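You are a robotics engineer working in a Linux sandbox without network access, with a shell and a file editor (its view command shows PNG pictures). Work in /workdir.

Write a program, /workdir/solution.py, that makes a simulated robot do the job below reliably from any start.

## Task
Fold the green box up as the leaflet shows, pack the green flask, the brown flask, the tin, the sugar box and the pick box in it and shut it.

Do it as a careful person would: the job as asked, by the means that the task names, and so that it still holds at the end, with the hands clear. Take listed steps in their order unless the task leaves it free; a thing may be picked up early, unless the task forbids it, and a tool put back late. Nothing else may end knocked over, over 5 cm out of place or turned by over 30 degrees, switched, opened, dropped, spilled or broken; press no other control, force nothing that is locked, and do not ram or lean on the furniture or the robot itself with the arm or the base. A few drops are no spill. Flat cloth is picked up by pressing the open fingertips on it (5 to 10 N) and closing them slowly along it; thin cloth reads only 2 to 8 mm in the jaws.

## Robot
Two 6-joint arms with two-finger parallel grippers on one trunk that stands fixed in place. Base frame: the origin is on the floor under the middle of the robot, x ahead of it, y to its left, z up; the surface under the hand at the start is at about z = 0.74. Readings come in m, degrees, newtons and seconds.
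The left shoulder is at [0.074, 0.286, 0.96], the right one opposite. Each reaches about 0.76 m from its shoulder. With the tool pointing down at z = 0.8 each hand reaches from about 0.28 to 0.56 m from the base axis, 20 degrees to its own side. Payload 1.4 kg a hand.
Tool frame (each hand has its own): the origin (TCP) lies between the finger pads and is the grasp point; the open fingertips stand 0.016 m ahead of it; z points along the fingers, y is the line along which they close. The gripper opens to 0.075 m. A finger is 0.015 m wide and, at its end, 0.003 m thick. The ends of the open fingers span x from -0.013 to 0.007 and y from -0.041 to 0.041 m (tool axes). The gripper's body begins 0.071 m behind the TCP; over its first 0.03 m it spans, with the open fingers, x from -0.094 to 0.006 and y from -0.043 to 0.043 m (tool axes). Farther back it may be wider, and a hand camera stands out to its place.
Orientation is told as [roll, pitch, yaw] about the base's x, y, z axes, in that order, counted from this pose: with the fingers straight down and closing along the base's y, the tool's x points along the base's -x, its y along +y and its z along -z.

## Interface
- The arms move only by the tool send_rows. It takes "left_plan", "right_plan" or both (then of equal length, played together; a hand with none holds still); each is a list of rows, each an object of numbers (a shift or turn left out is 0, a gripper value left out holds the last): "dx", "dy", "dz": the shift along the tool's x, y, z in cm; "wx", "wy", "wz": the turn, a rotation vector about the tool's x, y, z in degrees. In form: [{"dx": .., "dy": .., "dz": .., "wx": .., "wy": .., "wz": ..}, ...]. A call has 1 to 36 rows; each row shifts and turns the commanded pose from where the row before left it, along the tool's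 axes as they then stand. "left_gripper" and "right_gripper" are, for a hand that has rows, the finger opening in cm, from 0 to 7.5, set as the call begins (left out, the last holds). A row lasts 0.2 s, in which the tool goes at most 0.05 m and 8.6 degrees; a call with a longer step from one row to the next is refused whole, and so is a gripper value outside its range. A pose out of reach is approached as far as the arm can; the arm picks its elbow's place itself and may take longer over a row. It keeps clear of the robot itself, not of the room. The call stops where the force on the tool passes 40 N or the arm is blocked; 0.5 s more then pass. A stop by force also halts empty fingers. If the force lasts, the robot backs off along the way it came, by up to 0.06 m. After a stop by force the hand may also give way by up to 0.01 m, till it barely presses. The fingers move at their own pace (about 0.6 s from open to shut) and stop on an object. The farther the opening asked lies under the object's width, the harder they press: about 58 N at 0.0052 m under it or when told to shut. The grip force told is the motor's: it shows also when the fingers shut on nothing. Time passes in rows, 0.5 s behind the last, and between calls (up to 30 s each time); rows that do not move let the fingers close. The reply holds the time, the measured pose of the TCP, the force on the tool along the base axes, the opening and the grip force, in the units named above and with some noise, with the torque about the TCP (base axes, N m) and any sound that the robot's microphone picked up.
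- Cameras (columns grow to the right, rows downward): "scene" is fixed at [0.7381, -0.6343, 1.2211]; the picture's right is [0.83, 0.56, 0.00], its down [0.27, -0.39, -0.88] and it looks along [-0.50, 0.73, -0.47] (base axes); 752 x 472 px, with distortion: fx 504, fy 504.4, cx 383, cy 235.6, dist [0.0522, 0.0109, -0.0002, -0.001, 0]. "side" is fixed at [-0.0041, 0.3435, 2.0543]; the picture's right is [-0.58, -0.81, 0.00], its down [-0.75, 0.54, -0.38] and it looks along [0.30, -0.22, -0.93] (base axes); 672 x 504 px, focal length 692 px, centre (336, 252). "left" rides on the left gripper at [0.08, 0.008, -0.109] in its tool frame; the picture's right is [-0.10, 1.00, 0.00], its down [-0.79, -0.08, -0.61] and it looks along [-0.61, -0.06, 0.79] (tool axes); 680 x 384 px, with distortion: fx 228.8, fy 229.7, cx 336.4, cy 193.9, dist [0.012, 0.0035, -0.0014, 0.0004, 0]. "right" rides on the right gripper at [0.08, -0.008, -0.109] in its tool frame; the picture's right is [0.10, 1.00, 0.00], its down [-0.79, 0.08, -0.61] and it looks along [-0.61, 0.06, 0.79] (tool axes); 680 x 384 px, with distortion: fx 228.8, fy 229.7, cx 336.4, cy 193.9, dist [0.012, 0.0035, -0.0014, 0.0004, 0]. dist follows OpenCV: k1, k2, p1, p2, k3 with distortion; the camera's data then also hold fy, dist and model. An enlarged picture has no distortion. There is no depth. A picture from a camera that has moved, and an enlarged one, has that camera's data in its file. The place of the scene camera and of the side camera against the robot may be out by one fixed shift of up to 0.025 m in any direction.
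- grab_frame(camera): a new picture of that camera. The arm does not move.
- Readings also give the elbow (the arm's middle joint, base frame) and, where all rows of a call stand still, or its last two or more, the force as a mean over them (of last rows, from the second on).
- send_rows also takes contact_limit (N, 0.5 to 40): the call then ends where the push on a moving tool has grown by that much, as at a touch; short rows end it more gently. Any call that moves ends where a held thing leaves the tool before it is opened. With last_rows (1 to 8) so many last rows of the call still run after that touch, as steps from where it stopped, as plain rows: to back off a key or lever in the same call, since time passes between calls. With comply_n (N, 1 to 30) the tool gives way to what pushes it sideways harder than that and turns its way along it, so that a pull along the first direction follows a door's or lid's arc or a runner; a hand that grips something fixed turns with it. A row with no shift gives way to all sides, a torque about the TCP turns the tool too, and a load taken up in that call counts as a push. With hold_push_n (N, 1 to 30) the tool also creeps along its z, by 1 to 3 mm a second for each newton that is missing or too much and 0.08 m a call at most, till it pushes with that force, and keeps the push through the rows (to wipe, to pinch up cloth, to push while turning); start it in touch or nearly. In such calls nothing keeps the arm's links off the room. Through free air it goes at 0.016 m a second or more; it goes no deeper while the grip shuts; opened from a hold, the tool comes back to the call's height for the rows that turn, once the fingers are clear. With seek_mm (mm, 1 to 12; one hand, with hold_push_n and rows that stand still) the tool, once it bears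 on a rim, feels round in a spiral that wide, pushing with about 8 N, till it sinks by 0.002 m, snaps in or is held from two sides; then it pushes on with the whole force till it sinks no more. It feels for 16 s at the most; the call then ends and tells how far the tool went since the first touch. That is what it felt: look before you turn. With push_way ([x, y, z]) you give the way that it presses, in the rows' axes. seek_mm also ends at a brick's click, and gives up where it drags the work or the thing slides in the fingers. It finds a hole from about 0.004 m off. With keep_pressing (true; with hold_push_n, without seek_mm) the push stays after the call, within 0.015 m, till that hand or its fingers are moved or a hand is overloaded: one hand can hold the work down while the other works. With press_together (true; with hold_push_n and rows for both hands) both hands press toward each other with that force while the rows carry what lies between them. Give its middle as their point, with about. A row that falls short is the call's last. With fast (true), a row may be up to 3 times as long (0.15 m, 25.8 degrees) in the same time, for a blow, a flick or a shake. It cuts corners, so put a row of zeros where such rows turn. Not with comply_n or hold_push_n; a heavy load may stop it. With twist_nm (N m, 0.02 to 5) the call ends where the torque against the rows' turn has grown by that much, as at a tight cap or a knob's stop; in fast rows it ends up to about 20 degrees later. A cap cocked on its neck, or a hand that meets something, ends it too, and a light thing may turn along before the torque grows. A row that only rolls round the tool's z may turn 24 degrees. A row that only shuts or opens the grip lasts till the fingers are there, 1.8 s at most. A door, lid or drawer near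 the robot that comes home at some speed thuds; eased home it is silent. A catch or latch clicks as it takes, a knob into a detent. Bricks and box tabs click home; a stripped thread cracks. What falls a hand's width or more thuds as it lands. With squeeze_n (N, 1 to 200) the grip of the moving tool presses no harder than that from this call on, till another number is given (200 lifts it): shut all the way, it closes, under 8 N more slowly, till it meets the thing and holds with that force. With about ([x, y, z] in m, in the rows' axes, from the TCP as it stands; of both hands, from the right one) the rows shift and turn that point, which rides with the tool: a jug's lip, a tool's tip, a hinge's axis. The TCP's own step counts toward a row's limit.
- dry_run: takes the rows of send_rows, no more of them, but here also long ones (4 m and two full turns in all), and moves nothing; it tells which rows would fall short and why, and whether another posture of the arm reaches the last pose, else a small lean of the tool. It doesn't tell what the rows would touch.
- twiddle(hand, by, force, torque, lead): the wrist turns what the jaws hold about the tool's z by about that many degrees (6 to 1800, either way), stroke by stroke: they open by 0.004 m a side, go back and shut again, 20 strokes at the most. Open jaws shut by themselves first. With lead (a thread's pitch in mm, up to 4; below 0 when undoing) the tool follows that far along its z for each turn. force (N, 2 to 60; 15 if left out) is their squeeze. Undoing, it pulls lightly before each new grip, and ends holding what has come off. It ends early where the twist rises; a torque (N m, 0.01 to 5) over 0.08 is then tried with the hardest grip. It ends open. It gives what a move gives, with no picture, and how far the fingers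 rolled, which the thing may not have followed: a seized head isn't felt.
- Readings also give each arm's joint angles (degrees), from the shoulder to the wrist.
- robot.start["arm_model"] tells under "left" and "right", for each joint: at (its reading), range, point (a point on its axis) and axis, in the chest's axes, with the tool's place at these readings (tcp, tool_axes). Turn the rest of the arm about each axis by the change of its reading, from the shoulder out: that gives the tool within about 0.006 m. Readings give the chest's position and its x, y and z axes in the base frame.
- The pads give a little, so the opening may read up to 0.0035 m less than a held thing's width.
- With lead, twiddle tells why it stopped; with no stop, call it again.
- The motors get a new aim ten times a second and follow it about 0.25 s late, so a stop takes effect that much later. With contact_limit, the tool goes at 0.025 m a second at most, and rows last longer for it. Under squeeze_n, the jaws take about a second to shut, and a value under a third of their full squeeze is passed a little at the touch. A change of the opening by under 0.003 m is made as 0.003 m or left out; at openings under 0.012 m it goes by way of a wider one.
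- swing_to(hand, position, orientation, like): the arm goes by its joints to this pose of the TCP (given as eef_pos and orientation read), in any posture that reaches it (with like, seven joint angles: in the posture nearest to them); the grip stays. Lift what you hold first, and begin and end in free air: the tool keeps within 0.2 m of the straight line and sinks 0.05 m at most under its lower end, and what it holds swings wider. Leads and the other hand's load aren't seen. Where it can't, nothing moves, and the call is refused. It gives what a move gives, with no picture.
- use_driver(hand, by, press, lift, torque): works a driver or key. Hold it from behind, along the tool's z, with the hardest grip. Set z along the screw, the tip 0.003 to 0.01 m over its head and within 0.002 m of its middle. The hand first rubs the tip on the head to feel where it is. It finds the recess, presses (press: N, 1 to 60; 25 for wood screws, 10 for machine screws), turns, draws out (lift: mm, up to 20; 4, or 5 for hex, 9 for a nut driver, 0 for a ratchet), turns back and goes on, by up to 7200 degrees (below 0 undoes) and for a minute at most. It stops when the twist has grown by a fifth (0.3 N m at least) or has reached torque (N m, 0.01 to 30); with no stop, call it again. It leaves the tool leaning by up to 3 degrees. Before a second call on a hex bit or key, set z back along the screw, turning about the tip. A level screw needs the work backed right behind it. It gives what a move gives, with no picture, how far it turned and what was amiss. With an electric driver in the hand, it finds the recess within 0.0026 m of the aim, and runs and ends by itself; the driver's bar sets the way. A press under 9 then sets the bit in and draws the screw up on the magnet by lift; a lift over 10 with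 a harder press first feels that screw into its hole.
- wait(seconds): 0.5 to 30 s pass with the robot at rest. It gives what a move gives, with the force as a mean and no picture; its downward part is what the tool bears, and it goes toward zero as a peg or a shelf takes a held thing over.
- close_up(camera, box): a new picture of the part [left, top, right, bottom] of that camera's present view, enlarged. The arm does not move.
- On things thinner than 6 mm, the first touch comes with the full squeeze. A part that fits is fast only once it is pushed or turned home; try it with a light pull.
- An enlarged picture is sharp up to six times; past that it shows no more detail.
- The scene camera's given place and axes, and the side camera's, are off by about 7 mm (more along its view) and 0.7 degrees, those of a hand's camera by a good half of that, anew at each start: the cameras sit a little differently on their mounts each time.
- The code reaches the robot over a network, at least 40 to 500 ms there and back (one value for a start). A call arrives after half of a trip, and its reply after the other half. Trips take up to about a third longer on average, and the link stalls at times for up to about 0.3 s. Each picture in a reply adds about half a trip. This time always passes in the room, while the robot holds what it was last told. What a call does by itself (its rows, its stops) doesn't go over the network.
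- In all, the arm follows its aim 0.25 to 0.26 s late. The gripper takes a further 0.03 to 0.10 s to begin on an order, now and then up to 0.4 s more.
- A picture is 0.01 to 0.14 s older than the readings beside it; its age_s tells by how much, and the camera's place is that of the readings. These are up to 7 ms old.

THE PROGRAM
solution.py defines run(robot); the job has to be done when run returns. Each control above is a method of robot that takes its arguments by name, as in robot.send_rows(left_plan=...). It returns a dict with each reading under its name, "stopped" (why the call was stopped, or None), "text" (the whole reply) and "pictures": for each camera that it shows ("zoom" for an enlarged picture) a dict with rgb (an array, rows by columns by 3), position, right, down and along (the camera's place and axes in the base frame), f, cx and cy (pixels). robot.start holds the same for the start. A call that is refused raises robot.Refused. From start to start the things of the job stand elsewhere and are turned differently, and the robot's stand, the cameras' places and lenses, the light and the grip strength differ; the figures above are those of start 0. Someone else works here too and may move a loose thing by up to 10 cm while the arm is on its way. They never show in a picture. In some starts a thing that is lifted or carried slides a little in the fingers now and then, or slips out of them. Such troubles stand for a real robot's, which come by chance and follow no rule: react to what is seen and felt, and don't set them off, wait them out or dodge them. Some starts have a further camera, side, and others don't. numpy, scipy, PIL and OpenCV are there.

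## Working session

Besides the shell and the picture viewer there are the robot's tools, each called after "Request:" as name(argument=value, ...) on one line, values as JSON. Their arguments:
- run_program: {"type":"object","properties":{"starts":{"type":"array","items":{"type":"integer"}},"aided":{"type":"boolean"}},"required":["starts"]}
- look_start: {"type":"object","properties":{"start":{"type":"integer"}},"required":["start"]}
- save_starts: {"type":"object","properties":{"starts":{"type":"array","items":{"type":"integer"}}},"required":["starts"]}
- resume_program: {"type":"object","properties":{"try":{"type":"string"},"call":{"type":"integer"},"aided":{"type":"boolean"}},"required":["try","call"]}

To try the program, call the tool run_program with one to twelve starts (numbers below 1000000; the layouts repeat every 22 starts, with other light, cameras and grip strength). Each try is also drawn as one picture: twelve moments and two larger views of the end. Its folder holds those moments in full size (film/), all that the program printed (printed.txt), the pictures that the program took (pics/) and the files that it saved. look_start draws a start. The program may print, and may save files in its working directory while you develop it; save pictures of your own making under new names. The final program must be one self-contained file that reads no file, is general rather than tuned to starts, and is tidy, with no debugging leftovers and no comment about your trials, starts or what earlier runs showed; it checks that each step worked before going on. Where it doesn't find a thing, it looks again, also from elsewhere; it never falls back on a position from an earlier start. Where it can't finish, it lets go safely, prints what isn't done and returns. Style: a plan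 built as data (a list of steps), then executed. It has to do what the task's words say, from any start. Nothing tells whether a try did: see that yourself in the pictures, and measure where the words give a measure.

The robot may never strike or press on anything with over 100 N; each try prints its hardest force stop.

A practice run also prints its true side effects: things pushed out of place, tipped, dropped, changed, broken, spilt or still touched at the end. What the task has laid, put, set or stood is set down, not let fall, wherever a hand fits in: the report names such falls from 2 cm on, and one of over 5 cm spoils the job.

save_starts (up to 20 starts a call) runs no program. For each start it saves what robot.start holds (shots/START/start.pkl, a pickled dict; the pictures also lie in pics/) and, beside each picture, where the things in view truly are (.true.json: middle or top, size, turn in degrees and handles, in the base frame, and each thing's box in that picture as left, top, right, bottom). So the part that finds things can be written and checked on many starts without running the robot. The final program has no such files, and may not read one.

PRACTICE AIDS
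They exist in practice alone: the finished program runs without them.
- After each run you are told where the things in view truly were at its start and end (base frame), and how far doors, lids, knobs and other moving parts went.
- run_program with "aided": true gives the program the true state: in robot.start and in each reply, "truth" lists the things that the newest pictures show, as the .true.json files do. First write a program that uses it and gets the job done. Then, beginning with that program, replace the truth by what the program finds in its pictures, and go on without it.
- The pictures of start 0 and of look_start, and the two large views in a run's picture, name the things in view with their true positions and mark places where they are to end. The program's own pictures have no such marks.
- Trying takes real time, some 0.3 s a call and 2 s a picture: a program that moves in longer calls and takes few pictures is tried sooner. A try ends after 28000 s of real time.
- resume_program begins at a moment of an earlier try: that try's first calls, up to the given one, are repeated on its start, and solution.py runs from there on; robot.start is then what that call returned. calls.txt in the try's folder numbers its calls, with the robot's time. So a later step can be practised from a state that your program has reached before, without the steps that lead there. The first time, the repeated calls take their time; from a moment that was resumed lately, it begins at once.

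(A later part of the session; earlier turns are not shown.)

```bash
cd /workdir && cat src/g_folding.py src/h_packing.py src/i_plan.py
```

```text
# ---------------------------------------------------------------- folding

# How a panel is folded: the box's station and the view that shows the fold; the hand, its place along the crease
# and its attitude; where and how the other hand braces; the angle to bend it to and the force that this takes;
# and the angle that it should spring back to.
Fold = namedtuple("Fold", "station view hand along attitude brace peak need rest")
LID_BRACE = (-.02, -.26), (180, -10, -15)
FOLDS = {
    "far": Fold("far", "walls", "left", -.02, (270,), ((-.03, -.19), (330, -7, -14)), 147, 3.5, 87),
    "near": Fold("near", "walls", "left", -.02, (270,), ((0, -.19), (180, -21, -21)), 147, 3.5, 87),
    "top": Fold("middle", "whole", "left", -.025, (180,), LID_BRACE, 132, 3.5, 68),
    "front": Fold("middle", "whole", "left", -.02, (180,), LID_BRACE, 92, 3.5, 90),
    "far wing": Fold("far", "wings", "left", -.215, (270,), ((-.07, -.31), (330, -10, -15)), 146, 5, 86),
    "near wing": Fold("near", "wings", "left", -.228, (255,), ((.07, -.31), (225, -15, -25)), 146, 5, 86),
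    "flap": Fold("middle", "flap", "right", -.02, (180, -15, -10), ((0, 0), (180, 0, 5)), 116, 5, 66)}
LENGTHS = {"top": .0572, "front": .057}       # with what hangs on them
SET = .58                                     # the share of a bend that stays
EARS_STOP = 138                               # where a side's ears meet the flat walls


class Folder(Bench):
    """Folds the blank. The card springs back, so each crease is bent past its angle and held there."""

    def crease(self, name, along, **angles):
        crease = Crease(frames(np.eye(4), {**self.angles, **angles}), name, along)
        crease.length = LENGTHS.get(name, crease.length)
        return crease

    def greatest(self, at, angles):
        """The first of the angles at which the left hand reaches the pose, else the last."""
        return next((a for a in angles if self.arm["left"].joints_for(self.B @ at(a))[1] > 1), angles[-1])

    def pinch(self, name, slide=.008):
        """Takes the flat panel between its edge and its crease and rolls it up a little."""
        fold = FOLDS[name]
        crease, R = self.crease(name, fold.along), attitude(fold.attitude[0])
        side, width = np.sign(R[:, 1] @ crease.flat), crease.length + .009
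        press = -20 * UP - 5 * crease.flat

        def bearing(inner):
            return 0, -side * inner * width / 2, TIP[2]

        def outside(gap, z=0):
            tip = crease.at + crease.flat * (crease.length + gap) + UP * (z - THICK / 2)
            return tip_pose(rot(crease.axis, -6) @ R, tip, side * width / 2)

        def rolled(angle, z=0):
            tip = crease.at - crease.flat * .009 + UP * (z + THICK / 2)
            return tip_pose(rot(crease.axis, angle) @ R, tip, -side * width / 2)

        self.approach("left", outside(slide, .02), width)
        peak = self.greatest(lambda angle: rolled(angle, .01), range(42, 27, -2))
        self.work("left", Way(outside(slide), speed=.03), Way(force=-4 * UP, at=bearing(-1)),
                  Way(outside(-.001), -4 * (UP + crease.flat), .03, rest=1, at=bearing(-1)))
        self.work("left", Way(rolled(-4), press, at=bearing(.4)))
        self.work("left", Way(force=press, rest=4, at=bearing(.4)), width=crease.length - .009, squeeze_n=11)
        self.work("left", *(Way(rolled(angle), press, at=bearing(np.interp(angle, (-4, -1), (.4, 1))))
                            for angle in (*range(-3, 5), 6, 9, *np.linspace(14, peak, 6))))
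        self.work("left", Way(at=bearing(1)), Way(rolled(peak, .01)), Way(rolled(peak / 2, .03)), Way(rolled(0, .04)),
                  width=.075, squeeze_n=200)
        self.angles[name] = 12

    def lift_edge(self, name, slide=.008):
        """Pinches a panel up until a finger can get behind it."""
        for _ in range(3):
            if self.angles[name] > 6:
                return
            self.angles[name] = 0
            self.pinch(name, slide)
            self.survey(FOLDS[name].view, name)
        if self.angles[name] <= 6:
            raise Trouble(f"the {name} panel slips from the fingers")

    def sweep(self, name, peak, stay=False):
        """Pushes a raised panel round its crease with the inside of one finger; tells how far it was bent."""
        fold = FOLDS[name]
        h, crease, R = fold.hand, self.crease(name, fold.along), attitude(*fold.attitude)
        start, need, length = self.angles[name], fold.need, crease.length
        finger = 0, np.sign(R[:, 1] @ crease.flat) * .0375, TIP[2]
        depth, clear = min(.013, length * np.sin(np.radians(start))), .015 if stay else .009

        def at(angle, gap=0):
            if angle < 89:
                tip = crease.at + crease.out(angle) * length + crease.flat * (gap + .001) - UP * depth
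            else:
                tip = crease.at + crease.out(angle) * (length - .012) - crease.inward(angle) * (THICK / 2 + gap)
            return tip_pose(R, tip, finger[1])

        def pushing(angle, speed=.05):
            force = crease.inward(angle) * need * min(1, .2 + (angle - start) / 50)
            return Way(at(angle), force - crease.out(angle) * np.interp(angle, (45, 80), (3.5, 0)), speed, at=finger)

        def reached():
            tip = apply(inv(self.B) @ self.now(h), finger) - crease.at
            return np.degrees(np.arctan2(tip @ UP, tip @ crease.flat) + THICK / 2 / (length - .012))

        self.approach(h, shifted(at(start, clear), .015 * UP), .075)
        ways, last = [Way(at(start, clear), speed=.04), pushing(start, .03)], start
        stiff = name in ("far", "near")
        for end in (peak,) if stay else (100, min(peak, EARS_STOP) if stiff else peak):
            self.work(h, *ways, *map(pushing, np.linspace(last, end, int(abs(end - last) / 15) + 2)[1:]))
            ways, last, need = [], end, np.clip(self.B[:3, :3] @ crease.inward(end) @ self.felt(h), 1, 8)
        if stay:
            return reached()
        way = crease.inward(163 if stiff else peak)
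        for force in (8, 16, 21, 25, 28, 31, 33) if stiff else need + np.arange(4):
            self.work(h, Way(at(peak), way * force, .03, rest=3, at=finger),
                      Way(at(peak - 3 * stiff), way * min(force, 8), .03, rest=1, at=finger))
            if reached() > peak - 2:
                break
        self.dwell(8)
        peak = reached()
        back = [Way(at(a, .002), crease.inward(a) * need * (a - 90) / (last - 90), .06, at=finger)
                for a in np.linspace(last, 90, 4)[1:]]
        self.work(h, *back, Way(at(90, .015)), Way(shifted(at(90, .015), .04 * UP)))
        self.angles[name] = SET * peak
        return peak

    def fold(self, name):
        """Folds a panel up, and bends it farther as long as it springs back too much."""
        fold = FOLDS[name]
        self.station(fold.station)
        other, peak = "right" if fold.hand == "left" else "left", fold.peak
        if other == "left":
            self.park("right")
        else:
            self.brace("right", *fold.brace)
        self.lift_edge(name)
        for _ in range(3):
            if self.angles[name] > fold.rest - 4:
                break
            self.brace(other, *fold.brace)
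            reached = self.sweep(name, peak)
            if other == "left":
                self.park("right")
            self.survey(fold.view, name)
            peak = np.clip(reached + (fold.rest - self.angles[name]) / SET, fold.peak - 10, fold.peak + 14)
            self.lift_edge(name)

    def turn_ear(self, name, peak=150):
        """Takes an ear between the fingers and turns it in about its crease."""
        side = name.split()[0]
        s = 1 if side == "far" else -1
        crease, start = self.crease(name, s * .1424, **{side: 90}), self.angles[name]

        def at(angle, z=0):
            tip = crease.at + crease.out(angle) * (.039 + s * .003) + UP * z
            return tip_pose(tool(-UP, s * crease.out(max(angle, 0))), tip)

        self.approach("left", at(start, .03), .035)
        self.work("left", Way(at(start), speed=.05))
        self.work("left", Way(), width=.004)
        self.work("left", *(Way(at(angle)) for angle in np.linspace(start, peak, 12)[1:]))
        self.dwell(5)
        self.work("left", *(Way(at(angle)) for angle in np.linspace(peak, 86, 6)[1:]))
        self.work("left", Way(), Way(at(86, .04)), width=.016)
        self.angles[name] = SET * peak

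    def press_ear(self, name, peak=161):
        """Presses a turned ear on toward its side wall with the shut fingers."""
        side = name.split()[0]
        s = 1 if side == "far" else -1
        crease, start = self.crease(name, s * .1454, **{side: 89}), self.angles[name]

        def at(angle, gap=0, z=0, push=0):
            tip = crease.at + crease.out(angle) * (.034 + s * .004) - crease.inward(angle) * (.008 + gap) + UP * z
            return Way(tip_pose(tool(-UP, s * crease.out(angle)), tip), crease.inward(angle) * push)

        self.approach("left", at(start, .009, .025).pose, 0)
        self.work("left", at(start, .009), at(start),
                  *(at(a, push=np.interp(a, (start, peak), (.5, 1.5))) for a in np.linspace(start, peak, 8)[1:]))
        self.dwell(5)
        self.work("left", *map(at, np.linspace(peak, 85, 5)[1:]), at(85, .005), at(85, .005, .035))
        self.angles[name] = SET * peak

    def fold_ear(self, name, least):
        """Turns an ear in until it stays at that angle at least."""
        for _ in range(3):
            if self.angles[name] >= least:
                return
            self.station("middle")
            self.brace("right", *LID_BRACE)
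            (self.turn_ear if self.angles[name] < 65 else self.press_ear)(name)
            self.survey("walls", name, name.split()[0])

    def lock_front(self):
        """Raises the front wall, rolls the inner wall over the ears and presses its tabs into their slots."""
        def at(roll, width, z, push=0, down=0, finger=1):
            T = tip_pose(rot((1, 0, 0), -roll) @ attitude(180), (-.02, .0832, z), width / 2)
            return Way(T, np.array([0, -push, -down]), .04, at=(0, finger * width / 2, TIP[2]))

        self.station("middle")
        self.brace("right", *LID_BRACE)
        self.lift_edge("front", max(.02, .008 + LENGTHS["top"] * np.cos(np.radians(self.angles["top"] - 8))))
        self.sweep("front", 92, stay=True)
        self.clicks = 0
        roll = self.greatest(lambda angle: at(angle, .038, .044).pose, range(45, 34, -2))
        for width in (.075, .062, .05, .038):
            self.work("left", at(roll, width, .044, 3), width=width)
        self.work("left", at(20, .038, .044, 2, 2), at(0, .038, .042, 1, 4), at(0, .038, .032, 0, 4))
        for width, z in ((.028, .028), (.018, .022)):
            self.work("left", at(0, width, z, 0, 3), width=width)
        self.work("left", at(0, .027, .03, 0, 3, -1), width=.027)
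        if apply(self.now("left"), TIP)[2] < FLOOR + .045:
            self.work("left", at(0, .027, .003, 0, 4, -1))
            self.work("left", at(0, .02, .003, finger=-1), width=.02)
            for squeeze in (15, 30):
                self.work("left", at(0, .009, .003, finger=-1)._replace(rest=3), width=0, squeeze_n=squeeze)
        self.work("left", Way(rest=2), at(0, .009, .085)._replace(speed=.08), width=.03, squeeze_n=200)
        self.angles.update(front=90, top=85, inner=95) if self.clicks else self.angles.update(front=52, top=73, inner=30)
        self.survey("whole", "front", "inner")
        self.locked = self.angles["front"] > 82 and self.angles["top"] + self.angles["inner"] > 160
        if self.locked:
            self.angles.update({name: 90 for name in ("front", "far", "near", "far front ear", "near front ear")},
                               top=85, inner=95)
            self.survey("walls", "far back ear", "near back ear")

    def fold_back(self, peak=72):
        """Tips the tray by its front wall over toward the lid, which stays on the table."""
        def tipped(B, angle):
            return B @ planar(0, .0011 * angle, 0) @ hinged((1, 0, 0), angle, PANELS["back"].at) @ FRONT_GRIP

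        self.station("middle")
        self.park("right")
        self.grip_front()
        self.go({"left": [Way(tipped(self.B, angle), -2 * UP) for angle in (10, 20, 30, 45, 60, peak)]})
        self.dwell(6)
        to = planar(self.B[0, 3], .31, FLOOR)
        self.go({"left": [Way(tipped(blend(to, self.B, a / peak), a)) for a in np.linspace(peak, 0, 6)[1:]]})
        self.B, self.angles["back"] = to, 26
        self.release_front()
        self.survey("whole", "back")

    @staticmethod
    def behind_lid(back, lid, radius=.133, gap=0):
        """The right hand's pose with its shut fingers behind the lid, at a distance from the lid's crease."""
        def out(angle):
            return np.array([0, -np.cos(np.radians(angle)), np.sin(np.radians(angle))])

        edge, slope = PANELS["back"].at + .053 * out(back) + .1529 * out(back + lid), max(back + lid, 60)
        tip = edge - (.1529 - radius) * out(slope) + (.0045 + gap) * out(slope - 90)
        return tip_pose(attitude(180, -25, -47), tip + (-.03, 0, 0))

    def raise_lid(self, peak=25):
        """Holds the tray and pushes the back wall upright and the lid a little over."""
        back, lid = self.angles["back"], self.angles["lid"]
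        self.grip_front()
        self.carry_front(planar(self.B[0, 3], .3, FLOOR))
        self.travel("right", self.B @ self.behind_lid(back, lid, gap=.025), 0)
        self.work("right", *(Way(self.behind_lid(a, lid), speed=.08) for a in np.linspace(back, 90, 6)),
                  *(Way(self.behind_lid(90, a), speed=.08) for a in np.linspace(lid, peak, 3)[1:]))
        self.dwell(6)
        self.work("right", *(Way(self.behind_lid(a, peak * (a - 45) / 45)) for a in np.linspace(90, 45, 5)[1:]),
                  Way(self.behind_lid(45, 0, gap=.03)))
        self.angles.update(back=43, lid=7)
        self.park("right")
        self.release_front()
        self.survey("whole", "back", "lid")

    def shut_lid(self):
        """Pushes the lid over with the right hand while the left one backs the box and guides the flap in."""
        def guide(v, z, lean=22, push=0, rest=0):
            return Way(tip_pose(attitude(180, 0, lean), (0, v + .003, z)), np.array([0, -push, 0]), .04, rest=rest)

        def lid_at(angle, radius=.09, press=0, speed=.08, rest=0):
            return Way(self.behind_lid(min(90, 88 + angle / 45), angle, radius), -press * UP, speed, rest=rest)

        self.station("middle", .28)
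        back, lid = self.angles["back"], self.angles["lid"]
        self.approach("left", guide(.1, .065, 30).pose, 0)
        self.work("left", guide(.095, .03, 30), guide(.084, .025, 30))
        self.travel("right", self.B @ self.behind_lid(back, lid, gap=.025), 0)
        self.work("right", *(Way(self.behind_lid(a, lid), speed=.08) for a in np.linspace(back, 88, 4)),
                  *(lid_at(a, np.interp(a, (lid, 55), (.133, .09))) for a in np.linspace(lid, 55, 5)[1:]))
        self.go({"left": self.placed([guide(.1, .03, 30), guide(.105, .066)]), "right": self.placed([lid_at(71, press=3, speed=.05)])})
        self.angles.update(back=90, lid=68)
        self.look("left", ("lid",))
        self.work("left", guide(.092, .066), guide(.08, .061, push=2), guide(.07, .059, push=4, rest=1))
        self.work("right", lid_at(80, press=6, speed=.03, rest=1))
        self.work("left", guide(.085, .07), guide(.11, .12))
        self.work("right", lid_at(90, press=6, speed=.03), Way(force=-14 * UP, rest=3))
        self.dwell(6)
        self.work("right", Way(), Way(self.behind_lid(90, 90, .09, .06)))
        self.angles.update(back=89, lid=91, flap=88)
        self.park("right")
        self.dwell(5)
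        self.survey("whole", "back", "lid")


# ---------------------------------------------------------------- packing

class Packer(Folder):
    pass


# ---------------------------------------------------------------- the plan

# A step names its action, the view in which it is checked and the least angles that its folds must show there.
Step = namedtuple("Step", "what action arguments view least", defaults=((), "whole", {}))
EARS = ("far front ear", "near front ear", "near back ear", "far back ear")
PLAN = [
    Step("find the blank and calibrate the arms", Packer.set_up),
    *(Step(f"fold the {side} side up", Packer.fold, (side,), "walls", {side: 74}) for side in ("far", "near")),
    *(Step(f"turn the {ear} in", Packer.fold_ear, (ear, 78), "walls", {ear: 74}) for ear in EARS),
    Step("crease the top of the front wall", Packer.fold, ("top",), "whole", {"top": 50}),
    Step("roll the front wall in and lock it", Packer.lock_front, (), "whole", {"front": 82, "inner": 80}),
    *(Step(f"set the {ear} square", Packer.fold_ear, (ear, 86), "walls", {ear: 83}) for ear in EARS[2:]),
    *(Step(f"fold the {wing} in", Packer.fold, (wing,), "wings", {wing: 76}) for wing in ("far wing", "near wing")),
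    Step("fold the flap in", Packer.fold, ("flap",), "flap", {"flap": 55}),
    Step("fold the back wall up", Packer.fold_back, (), "whole", {"back": 15}),
    Step("raise the lid", Packer.raise_lid, (), "whole", {"back": 33, "lid": -9}),
    Step("shut the lid", Packer.shut_lid, (), "whole", {"back": 82, "lid": 84})]
TRIES = 4


class Job(Packer):
    """Carries out steps, beginning each anew when it goes wrong."""

    def back_off(self):
        """Lets go and takes the hands away, upward first."""
        self.braced = {}
        for h in HANDS:
            try:
                clear = self.eased(h, shifted(self.goal(h), .05 * UP * (self.goal(h)[2, 3] < TABLE + .15)))
                self.go({h: [Way(rest=2), Way(clear, speed=.06)]}, {h: self.width(h) + .02}, squeeze_n=200)
                self.park(h)
            except (Trouble, self.robot.Refused) as trouble:
                print(f"Backing off: {trouble}")

    def carry_out(self, step):
        for attempt in range(TRIES):
            try:
                if attempt:
                    self.back_off()
                    if step is not PLAN[0]:
                        self.survey(step.view, *step.least)
                step.action(self, *step.arguments)
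                if all(self.angles[name] >= least for name, least in step.least.items()):
                    return True
                raise Trouble("the fold does not stay")
            except (Trouble, self.robot.Refused) as trouble:
                print(f"Trying to {step.what}: {trouble}")
                self.body += .012 * ("body" in str(trouble))
        return False


def run(robot):
    job = Job(robot)
    for i, step in enumerate(PLAN):
        if not job.carry_out(step):
            print("Not done: " + "; ".join(step.what for step in PLAN[i:]))
            break
    job.back_off()
```

```bash
cd /workdir && cat src/c_seeing.py src/d_goods.py
```

```text
# ---------------------------------------------------------------- seeing the box

def camera_pose(picture):
    U, _, V = np.linalg.svd(np.column_stack([picture["right"], picture["down"], picture["along"]]))
    return pose(U @ V, picture["position"])


def project(picture, C, P):
    """The pixels at which a camera at C sees the points P; far outside for what lies behind it."""
    Q = apply(inv(C), P)
    x, y = (np.where(Q[..., 2] > .01, Q[..., i] / np.maximum(Q[..., 2], .01), 99) for i in (0, 1))
    k1, k2, p1, p2, k3 = picture.get("dist", (0,) * 5)
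    r = np.minimum(x * x + y * y, 4)
    x, y = x * k + 2 * p1 * x * y + p2 * (r + 2 * x * x), y * k + p1 * (r + 2 * y * y) + 2 * p2 * x * y
    return np.stack([picture["f"] * x + picture["cx"], picture.get("fy", picture["f"]) * y + picture["cy"]], -1)


def rays(picture, xy):
    K = np.array([[picture["f"], 0, picture["cx"]], [0, picture.get("fy", picture["f"]), picture["cy"]], [0, 0, 1]])
    dist = np.array(picture.get("dist", (0,) * 5), float)
    flat = cv2.undistortPoints(np.asarray(xy, float).reshape(-1, 1, 2), K, dist)[:, 0]
    return np.column_stack([flat, np.ones(len(flat))])


def sample(image, xy):
    xy = np.clip(xy, -99, 9999).astype(np.float32)
    return cv2.remap(image, xy[..., 0], xy[..., 1], cv2.INTER_LINEAR, borderMode=cv2.BORDER_CONSTANT)


def dot(a, b):
    return (a * b).sum(-1)


def hand_hulls(width):
    """The corners of convex pieces that cover a hand, in its tool frame (given in mm from the fingertips)."""
    w = width * 500
    fingers = [[(x, s * (w + y), up) for up, back, thick in ((-2, -9, 4), (60, -94, 28), (84, -94, 30)) for x in (8, back)
                for y in (-1, thick)] for s in (-1, 1)]
    body = itertools.product((10, -96), (-52, 52), (83, 105))
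    wrist = itertools.product((0, -90), (-45, 45), (105, 260))
    return [np.array(list(piece)) * [.001, .001, -.001] + TIP for piece in (*fingers, body, wrist)]


class Sight:
    """A picture, the pose of its camera, and which of its pixels are green or hidden by a hand."""

    def __init__(self, picture, C, hands=()):
        self.picture, self.C = picture, C
        r, g, b = cv2.split(cv2.GaussianBlur(picture["rgb"].astype(np.float32), (0, 0), .8))
        self.greenness = g - (r + b) / 2
        self.green = ((g > 1.14 * r + 2) & (g > 1.04 * b + 2) & (g > 20)).astype(np.uint8)
        self.open = np.zeros(g.shape, np.float32)
        self.open[3:-3, 3:-3] = 1
        for T, width in hands:
            for piece in hand_hulls(width):
                xy = project(picture, C, apply(T, piece))
                xy = xy[np.abs(xy).max(1) < 3000]
                if len(xy) > 2:
                    cv2.fillConvexPoly(self.open, cv2.convexHull(np.round(xy).astype(np.int32)), 0)
        self.open = cv2.erode(self.open, np.ones((5, 5), np.uint8))
        self.vote = self.open * (2. * self.green - 1).astype(np.float32)

    def edges(self, C, F, reach, only=True):
        """The marks at which a green face should end, with how far off and how clearly it does so."""
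        eye, T = C[:3, 3], np.array([F[name] for name in NAMES])[MARKS.panel]
        P, along, out = (np.einsum("nij,nj->ni", T[:, :3, :3], v) for v in (MARKS.point, MARKS.along, MARKS.out))
        facing = T[:, :3, 2] * np.sign(dot(eye - T[:, :3, 3], T[:, :3, 2]))[:, None]
        P = P + T[:, :3, 3] + facing * THICK / 2
        xy = project(self.picture, C, P)
        i = np.flatnonzero((sample(self.open, xy[None])[0] > .9) & only)
        P, along, out, facing, xy = P[i], along[i], out[i], facing[i], xy[i]
        slope = np.stack([(project(self.picture, C, P + e * 1e-4) - xy) / 1e-4 for e in np.eye(3)], 1)
        n = np.einsum("ni,nij->nj", along, slope)[:, ::-1] * [1, -1]
        n /= np.linalg.norm(n, axis=1, keepdims=True) + 1e-12
        slope = np.einsum("nij,nj->ni", slope, n)
        flip = np.sign(dot(slope, out))[:, None]
        n, slope = n * flip, slope * flip
        aside = slope / (dot(slope, slope)[:, None] + 1e-12)
        gap = np.maximum(3, .004 * np.linalg.norm(slope, axis=1))[:, None]
        free = np.isinf(first_hit(F, eye, P + aside * gap)) & np.isinf(first_hit(F, eye, P + aside * gap * 2))
        rim = MARKS.cut[i] & (-dot(slope, facing) * THICK > 1.2) & (P[:, 2] > F["base"][2, 3] + .008)
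        keep = free | rim & (first_hit(F, eye, P + out * .001) > .985)
        i, P, xy, n, slope = i[keep], P[keep], xy[keep], n[keep], slope[keep]
        if not len(i):
            return i, P, slope, np.zeros(0), np.zeros(0)
        steps = np.arange(-reach - 2, reach + 2.1, .5)
        line = xy[:, None] + n[:, None] * steps[None, :, None]
        profile, seen = sample(self.greenness, line), sample(self.open, line) > .9
        drop = (profile[:, :-4] - profile[:, 4:]) * seen[:, :-4] * seen[:, 4:]
        clear = np.clip(drop / (.3 * np.maximum(profile[:, :-4], 0) + 3), 0, 1.5)
        j = np.clip((clear * np.exp(-.5 * (steps[2:-2] / (.8 * reach + 1)) ** 2)).argmax(1), 2, len(steps) - 7)
        rows = np.arange(len(i))
        near = np.maximum(drop[rows[:, None], j[:, None] + np.arange(-2, 3)], 0) ** 2 + 1e-9
        off = steps[j + 2] + near @ np.arange(-1, 1.1, .5) / near.sum(1)
        return i, P, slope, off, np.clip(clear[rows, j] * 1.5 - .5, 0, 1)

    def evidence(self, C, F, name):
        """How well a panel, and what hangs on it, lies where the picture shows it."""
        k = NAMES.index(name)
        _, _, _, off, clear = self.edges(C, F, 4, MARKS.hangs[MARKS.panel, k])
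        xy = project(self.picture, C, MARKS.faces(F)[MARKS.hangs[MARKS.face_panel, k]])
        wrong = np.minimum(sample(self.vote, xy[None]), 0).sum()
        return (clear / (1 + (off / 4) ** 2) - .3).sum() + wrong

    def fit(self, start, B, angles, spread, reaches=(12, 8, 5, 3, 3), camera=(.0015, .3), box=(.01, 3)):
        """Fits the box's place, its folds and the camera's pose, each as free as its spread lets it."""
        prior = np.r_[[box[0]] * 2, np.radians(box[1]), [camera[0]] * 3, [np.radians(camera[1])] * 3,
                      np.radians([spread.get(name, .01) for name in NAMES[1:]])]
        x = np.zeros(len(prior))

        def state():
            turned = pose(Rotation.from_rotvec(x[6:9]).as_matrix() @ start[:3, :3], start[:3, 3] + x[3:6])
            return (shifted(B, (x[0], x[1], 0)) @ pose(rot(UP, np.degrees(x[2]))), turned,
                    {name: angles[name] + d for name, d in zip(NAMES[1:], np.degrees(x[9:]))})

        for reach in reaches:
            place, C, folds = state()
            F = frames(place, folds)
            i, P, slope, off, clear = self.edges(C, F, reach)
            hinges = [dot(slope, np.cross(F[name][:3, :3] @ PANELS[name].axis, P - apply(F[name], PANELS[name].at)))
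                      * MARKS.hangs[MARKS.panel[i], k] for k, name in enumerate(NAMES) if k]
            J = np.column_stack([slope[:, :2], dot(slope, np.cross(UP, P - place[:3, 3])), -slope,
                                 -np.cross(P - C[:3, 3], slope), *hinges])
            step, left = np.zeros(len(x)), off
            for scale in (1, .6, .35, .35):
                w = .4 * clear / (1 + (left / (reach * scale + .3)) ** 2) ** 2
                H = J.T @ (J * w[:, None]) + np.diag(prior ** -2.)
                step = np.linalg.solve(H, J.T @ (w * off) - x / prior ** 2)
                left = off - J @ step
            x += step
        place, C, folds = state()
        good = (clear > .3) & (np.abs(left) < 1.3)
        doubt = np.sqrt(np.diag(np.linalg.inv(H)))
        votes = sample(self.vote, project(self.picture, C, MARKS.faces(frames(place, folds)))[None])
        return Fit(place, C, folds, dict(zip(NAMES[1:], np.degrees(doubt[9:]))), int(good.sum()),
                   good.sum() / max(len(good), 1), (votes > .5).sum() / max((np.abs(votes) > .5).sum(), 1))

    def search(self, B, angles, span=.13, turn=36):
        """The places round B at which the box would cover the most green, the best first."""
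        P = MARKS.faces(frames(np.eye(4), angles))[::2]
        grid = np.array([(u, v, 0) for u in np.arange(-span, span + .001, .01) for v in np.arange(-span, span + .001, .01)])
        found = []
        for yaw in range(-turn, turn + 1, 4):
            turned = B @ pose(rot(UP, yaw))
            score = sample(self.vote, project(self.picture, self.C, apply(turned, P)[None] + grid[:, None])).sum(1)
            found.append((score.max(), shifted(turned, grid[score.argmax()])))
        return [place for _, place in sorted(found, key=lambda f: -f[0])]

    def refold(self, C, B, angles, names):
        """The angles with each named fold set to where the picture speaks most for it."""
        angles = dict(angles)
        for name in names:
            tried = np.arange(0, 126, 4.)
            angles[name] = max(tried, key=lambda a: self.evidence(C, frames(B, {**angles, name: a}), name))
        return angles


class Fit(namedtuple("Fit", "place camera angles doubt count share cover")):
    """A fitted box, with the count and the share of its edge marks that were met and how green its faces are."""

    @property
    def sound(self):
        return self.count >= 25 and self.share > .55 and self.cover > .7

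    @property
    def merit(self):
        return self.count * self.share * self.cover ** 2


def flat_distances():
    """The signed distance to the flat blank's outline, on a grid of 1 mm."""
    mask = np.zeros((800, 1000), np.uint8)
    for panel in PANELS.values():
        cv2.fillPoly(mask, [np.round((panel.outline[:, 1::-1] * 1000 + [550, 400]) * 16).astype(np.int32)], 1, shift=4)
    mask = cv2.morphologyEx(mask, cv2.MORPH_CLOSE, np.ones((7, 7), np.uint8))
    return (cv2.distanceTransform(1 - mask, cv2.DIST_L2, 5) - cv2.distanceTransform(mask, cv2.DIST_L2, 5)) / 1000


FLAT_DISTANCES = flat_distances()


def find_blank(sight, guess=None):
    """The camera's pose in the frame of the flat blank, or None if the picture does not show the blank."""
    count, labels, stats, _ = cv2.connectedComponentsWithStats(
        cv2.morphologyEx(sight.green, cv2.MORPH_CLOSE, np.ones((5, 5), np.uint8)))
    if count < 2:
        return None
    blob = (labels == 1 + stats[1:, 4].argmax()).astype(np.uint8)
    xy = max(cv2.findContours(blob, cv2.RETR_EXTERNAL, cv2.CHAIN_APPROX_NONE)[0], key=len)[:, 0]
    light = sight.picture["rgb"].mean(2)
    dark = ((light < .62 * np.median(light[blob > 0])) & (blob == 0)).astype(np.uint8)
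    dark = cv2.dilate(cv2.morphologyEx(dark, cv2.MORPH_OPEN, np.ones((6, 6), np.uint8)), np.ones((9, 9), np.uint8))
    xy = xy[(sight.open[xy[:, 1], xy[:, 0]] > 0) & (dark[xy[:, 1], xy[:, 0]] == 0)]
    if len(xy) < 80:
        return None
    body = np.argwhere(blob)[:, ::-1]
    border, body = (rays(sight.picture, p[::max(1, len(p) // n)]) for p, n in ((xy, 250), (body, 150)))

    def on_card(X, D):
        d = D @ X[:3, :3].T
        return X[:3, 3] + d * ((THICK / 2 - X[2, 3]) / np.minimum(d[:, 2], -.03))[:, None]

    def distance(X, D):
        return ndimage.map_coordinates(FLAT_DISTANCES, (on_card(X, D)[:, :2] * 1000 + [400, 550]).T, order=1, mode="nearest")

    def moved(x, X):
        return planar(x[0], x[1], x[6], x[2]) @ nudge(X, np.r_[0, 0, 0, np.radians(x[3:6])])

    def misfit(x, X):
        X = moved(x, X)
        return np.r_[distance(X, border), np.maximum(distance(X, body), 0), x[3:6] * .001, x[6] * .3]

    if guess is None:
        X = shifted(sight.C, -TABLE * UP)
        X = shifted(X, -np.percentile(on_card(X, border), (3, 97), 0).mean(0) * [1, 1, 0])
        seeds = [planar(0, v, 0, yaw) @ X for yaw in range(0, 360, 30) for v in (-.13, -.065, 0)]
    else:
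        seeds = [inv(guess) @ sight.C]
    found = []
    for X in seeds:
        x = np.zeros(7)
        for scale in (.03, .01, .004):
            x = least_squares(misfit, x, args=(X,), loss="cauchy", f_scale=scale, max_nfev=15,
                              x_scale=[.01, .01, 2, 2, 2, 2, .01]).x
        r = misfit(x, X)
        found.append((np.mean(np.abs(r[:len(border)]) < .003) - np.mean(r[len(border):-4] > .003), moved(x, X)))
    X = max(found, key=lambda f: f[0])[1]
    fit = sight.fit(X, np.eye(4), FLAT, {}, (6, 4, 3, 3), camera=(.02, 6), box=(1e-6, 1e-4))
    return fit.camera if fit.count > 60 and fit.share > .5 and fit.cover > .75 else None


# ---------------------------------------------------------------- seeing the goods
# A good's frame lies in the middle of its underside, x along its length (toward a flask's cap).

BOARD = .008
Good = namedtuple("Good", "length width height colour label hold squeeze")
GOODS = {"green flask": Good(.094, .04, .02, "olive", "purple", -.012, 14),
         "brown flask": Good(.094, .04, .02, "brown", "black", -.012, 14),
         "tin": Good(.049, .049, .019, "red", None, 0, 9),
         "sugar box": Good(.056, .04, .02, "white", None, 0, 5),
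         "pick box": Good(.085, .028, .018, "yellow", None, 0, 5)}


def colour_maps(rgb):
    """For each colour of the goods and their board, how much each pixel has it, from 0 to 1."""
    f = cv2.GaussianBlur(rgb.astype(np.float32), (0, 0), .6) + 1
    grey = f[(f.min(2) > .8 * f.max(2)) & (f.max(2) > 70) & (f.max(2) < 245)]
    grey = np.median(grey, 0) if len(grey) else np.full(3, 150, np.float32)
    hue, strength, light = cv2.split(cv2.cvtColor(f / grey, cv2.COLOR_RGB2HSV))

    def over(x, low, high):
        return np.clip((x - low) / (high - low), 0, 1)

    def tone(low, high, least):
        return over(np.abs((hue - (low + high) / 2 + 180) % 360 - 180), (high - low) / 2 + 3, (high - low) / 2 - 3) \
            * over(strength, least - .06, least + .06)

    pale = cv2.morphologyEx(f.min(2), cv2.MORPH_CLOSE, np.ones((5, 5), np.uint8))
    around = cv2.medianBlur(np.clip(f.max(2), 0, 255).astype(np.uint8), 151).astype(np.float32) + 1
    return {"red": tone(-18, 9, .22), "brown": tone(6, 24, .38), "tan": tone(24, 43, .25), "yellow": tone(45, 62, .3),
            "olive": tone(63, 110, .3), "purple": tone(252, 325, .2),
            "black": over(strength, .42, .3) * over(f.max(2) / around, .85, .65),
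            "white": over(strength, .25, .17) * over(pale / around, .85, 1.1)}


def good_shape(good):
    """Points on a good's body, on its label and in a band round it, and the weight of each."""
    x, y = (a.ravel() for a in np.meshgrid(np.arange(-.06, .0601, .004), np.arange(-.036, .0361, .003)))

    def beyond(low, high, half):
        return np.maximum(np.abs(x - (low + high) / 2) - (high - low) / 2, np.abs(y) - half)

    label, cap = np.zeros(len(x), bool), np.zeros(len(x), bool)
    if good.label:
        outside, label, cap = beyond(-.047, .019, .02), beyond(-.034, .006, .011) < 0, beyond(.03, .047, .007) < 0
        body = (outside < 0) & (beyond(-.038, .01, .014) > 0)
        outside = np.minimum(outside, beyond(0, .047, .008))
    else:
        square = beyond(-good.length / 2, good.length / 2, good.width / 2)
        outside = np.hypot(x, y) - good.width / 2 if good.length == good.width else square
        body = outside < 0
    band, share = (outside > .003) & (outside < .01), .55 if good.label else 1
    parts = [(good.colour, body, share), (good.colour, band, -.8), (good.label, label, .3), ("brown", cap, .15)]
    return [(colour, np.column_stack([x[m], y[m]]), w) for colour, m, w in parts if m.any()], np.column_stack([x[band], y[band]])


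def find_good(sight, name, near, span):
    """The pose of a good that lies within span of a place, and how well it matches (1 at best)."""
    if not hasattr(sight, "colours"):
        sight.colours = colour_maps(sight.picture["rgb"])
    good, cell, eye = GOODS[name], .0015, sight.C[:3, 3]
    parts, band = good_shape(good)
    half = int((span + .08) / cell)
    offsets = np.stack(np.meshgrid(*[np.arange(-half, half + 1)] * 2, [0], indexing="ij"), -1)[:, :, 0] * cell
    middle = np.array([near[0], near[1], TABLE + (BOARD + good.height) / 2])
    xy = project(sight.picture, sight.C, middle + offsets)
    maps = {colour: sample(sight.colours[colour] * sight.open, xy) for colour in {"tan", *(p[0] for p in parts)}}

    def mean(image, cells, points, yaw):
        at = cells[:, None] + np.round(points @ rot(UP, yaw)[:2, :2].T / cell).astype(int)
        return image[at[..., 0], at[..., 1]].mean(1)

    def best(centre, reach, stride, yaws):
        cells = centre + np.array(list(itertools.product(range(-reach, reach + 1, stride), repeat=2)))
        scores = np.array([sum(w * mean(maps[colour], cells, points, yaw) for colour, points, w in parts) for yaw in yaws])
        top = np.argwhere(scores > scores.max() - .015)
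        top = top[np.abs(cells[top[:, 1]] - cells[scores.max(0).argmax()]).max(1) < 6]
        top = top[np.abs(yaws[top[:, 0]] - yaws[scores.max(1).argmax()]) < 13]
        return scores.max(), cells[top[:, 1]].mean(0), yaws[top[:, 0]].mean()

    turn = 360 if good.label else 1 if good.length == good.width else 180
    _, centre, yaw = best(np.array([half, half]), int(span / cell), 3, np.arange(0, turn, 12))
    score, centre, yaw = best(np.round(centre).astype(int), 4, 1, yaw + np.arange(-12, 13, 2))
    base = TABLE + BOARD * (mean(maps["tan"], np.round(centre).astype(int)[None], band, yaw)[0] > .2)
    ray = middle + [*(centre - half) * cell, 0] - eye
    at = eye + ray * (base + good.height / 2 - eye[2]) / ray[2]
    return planar(at[0], at[1], base, yaw), score
```

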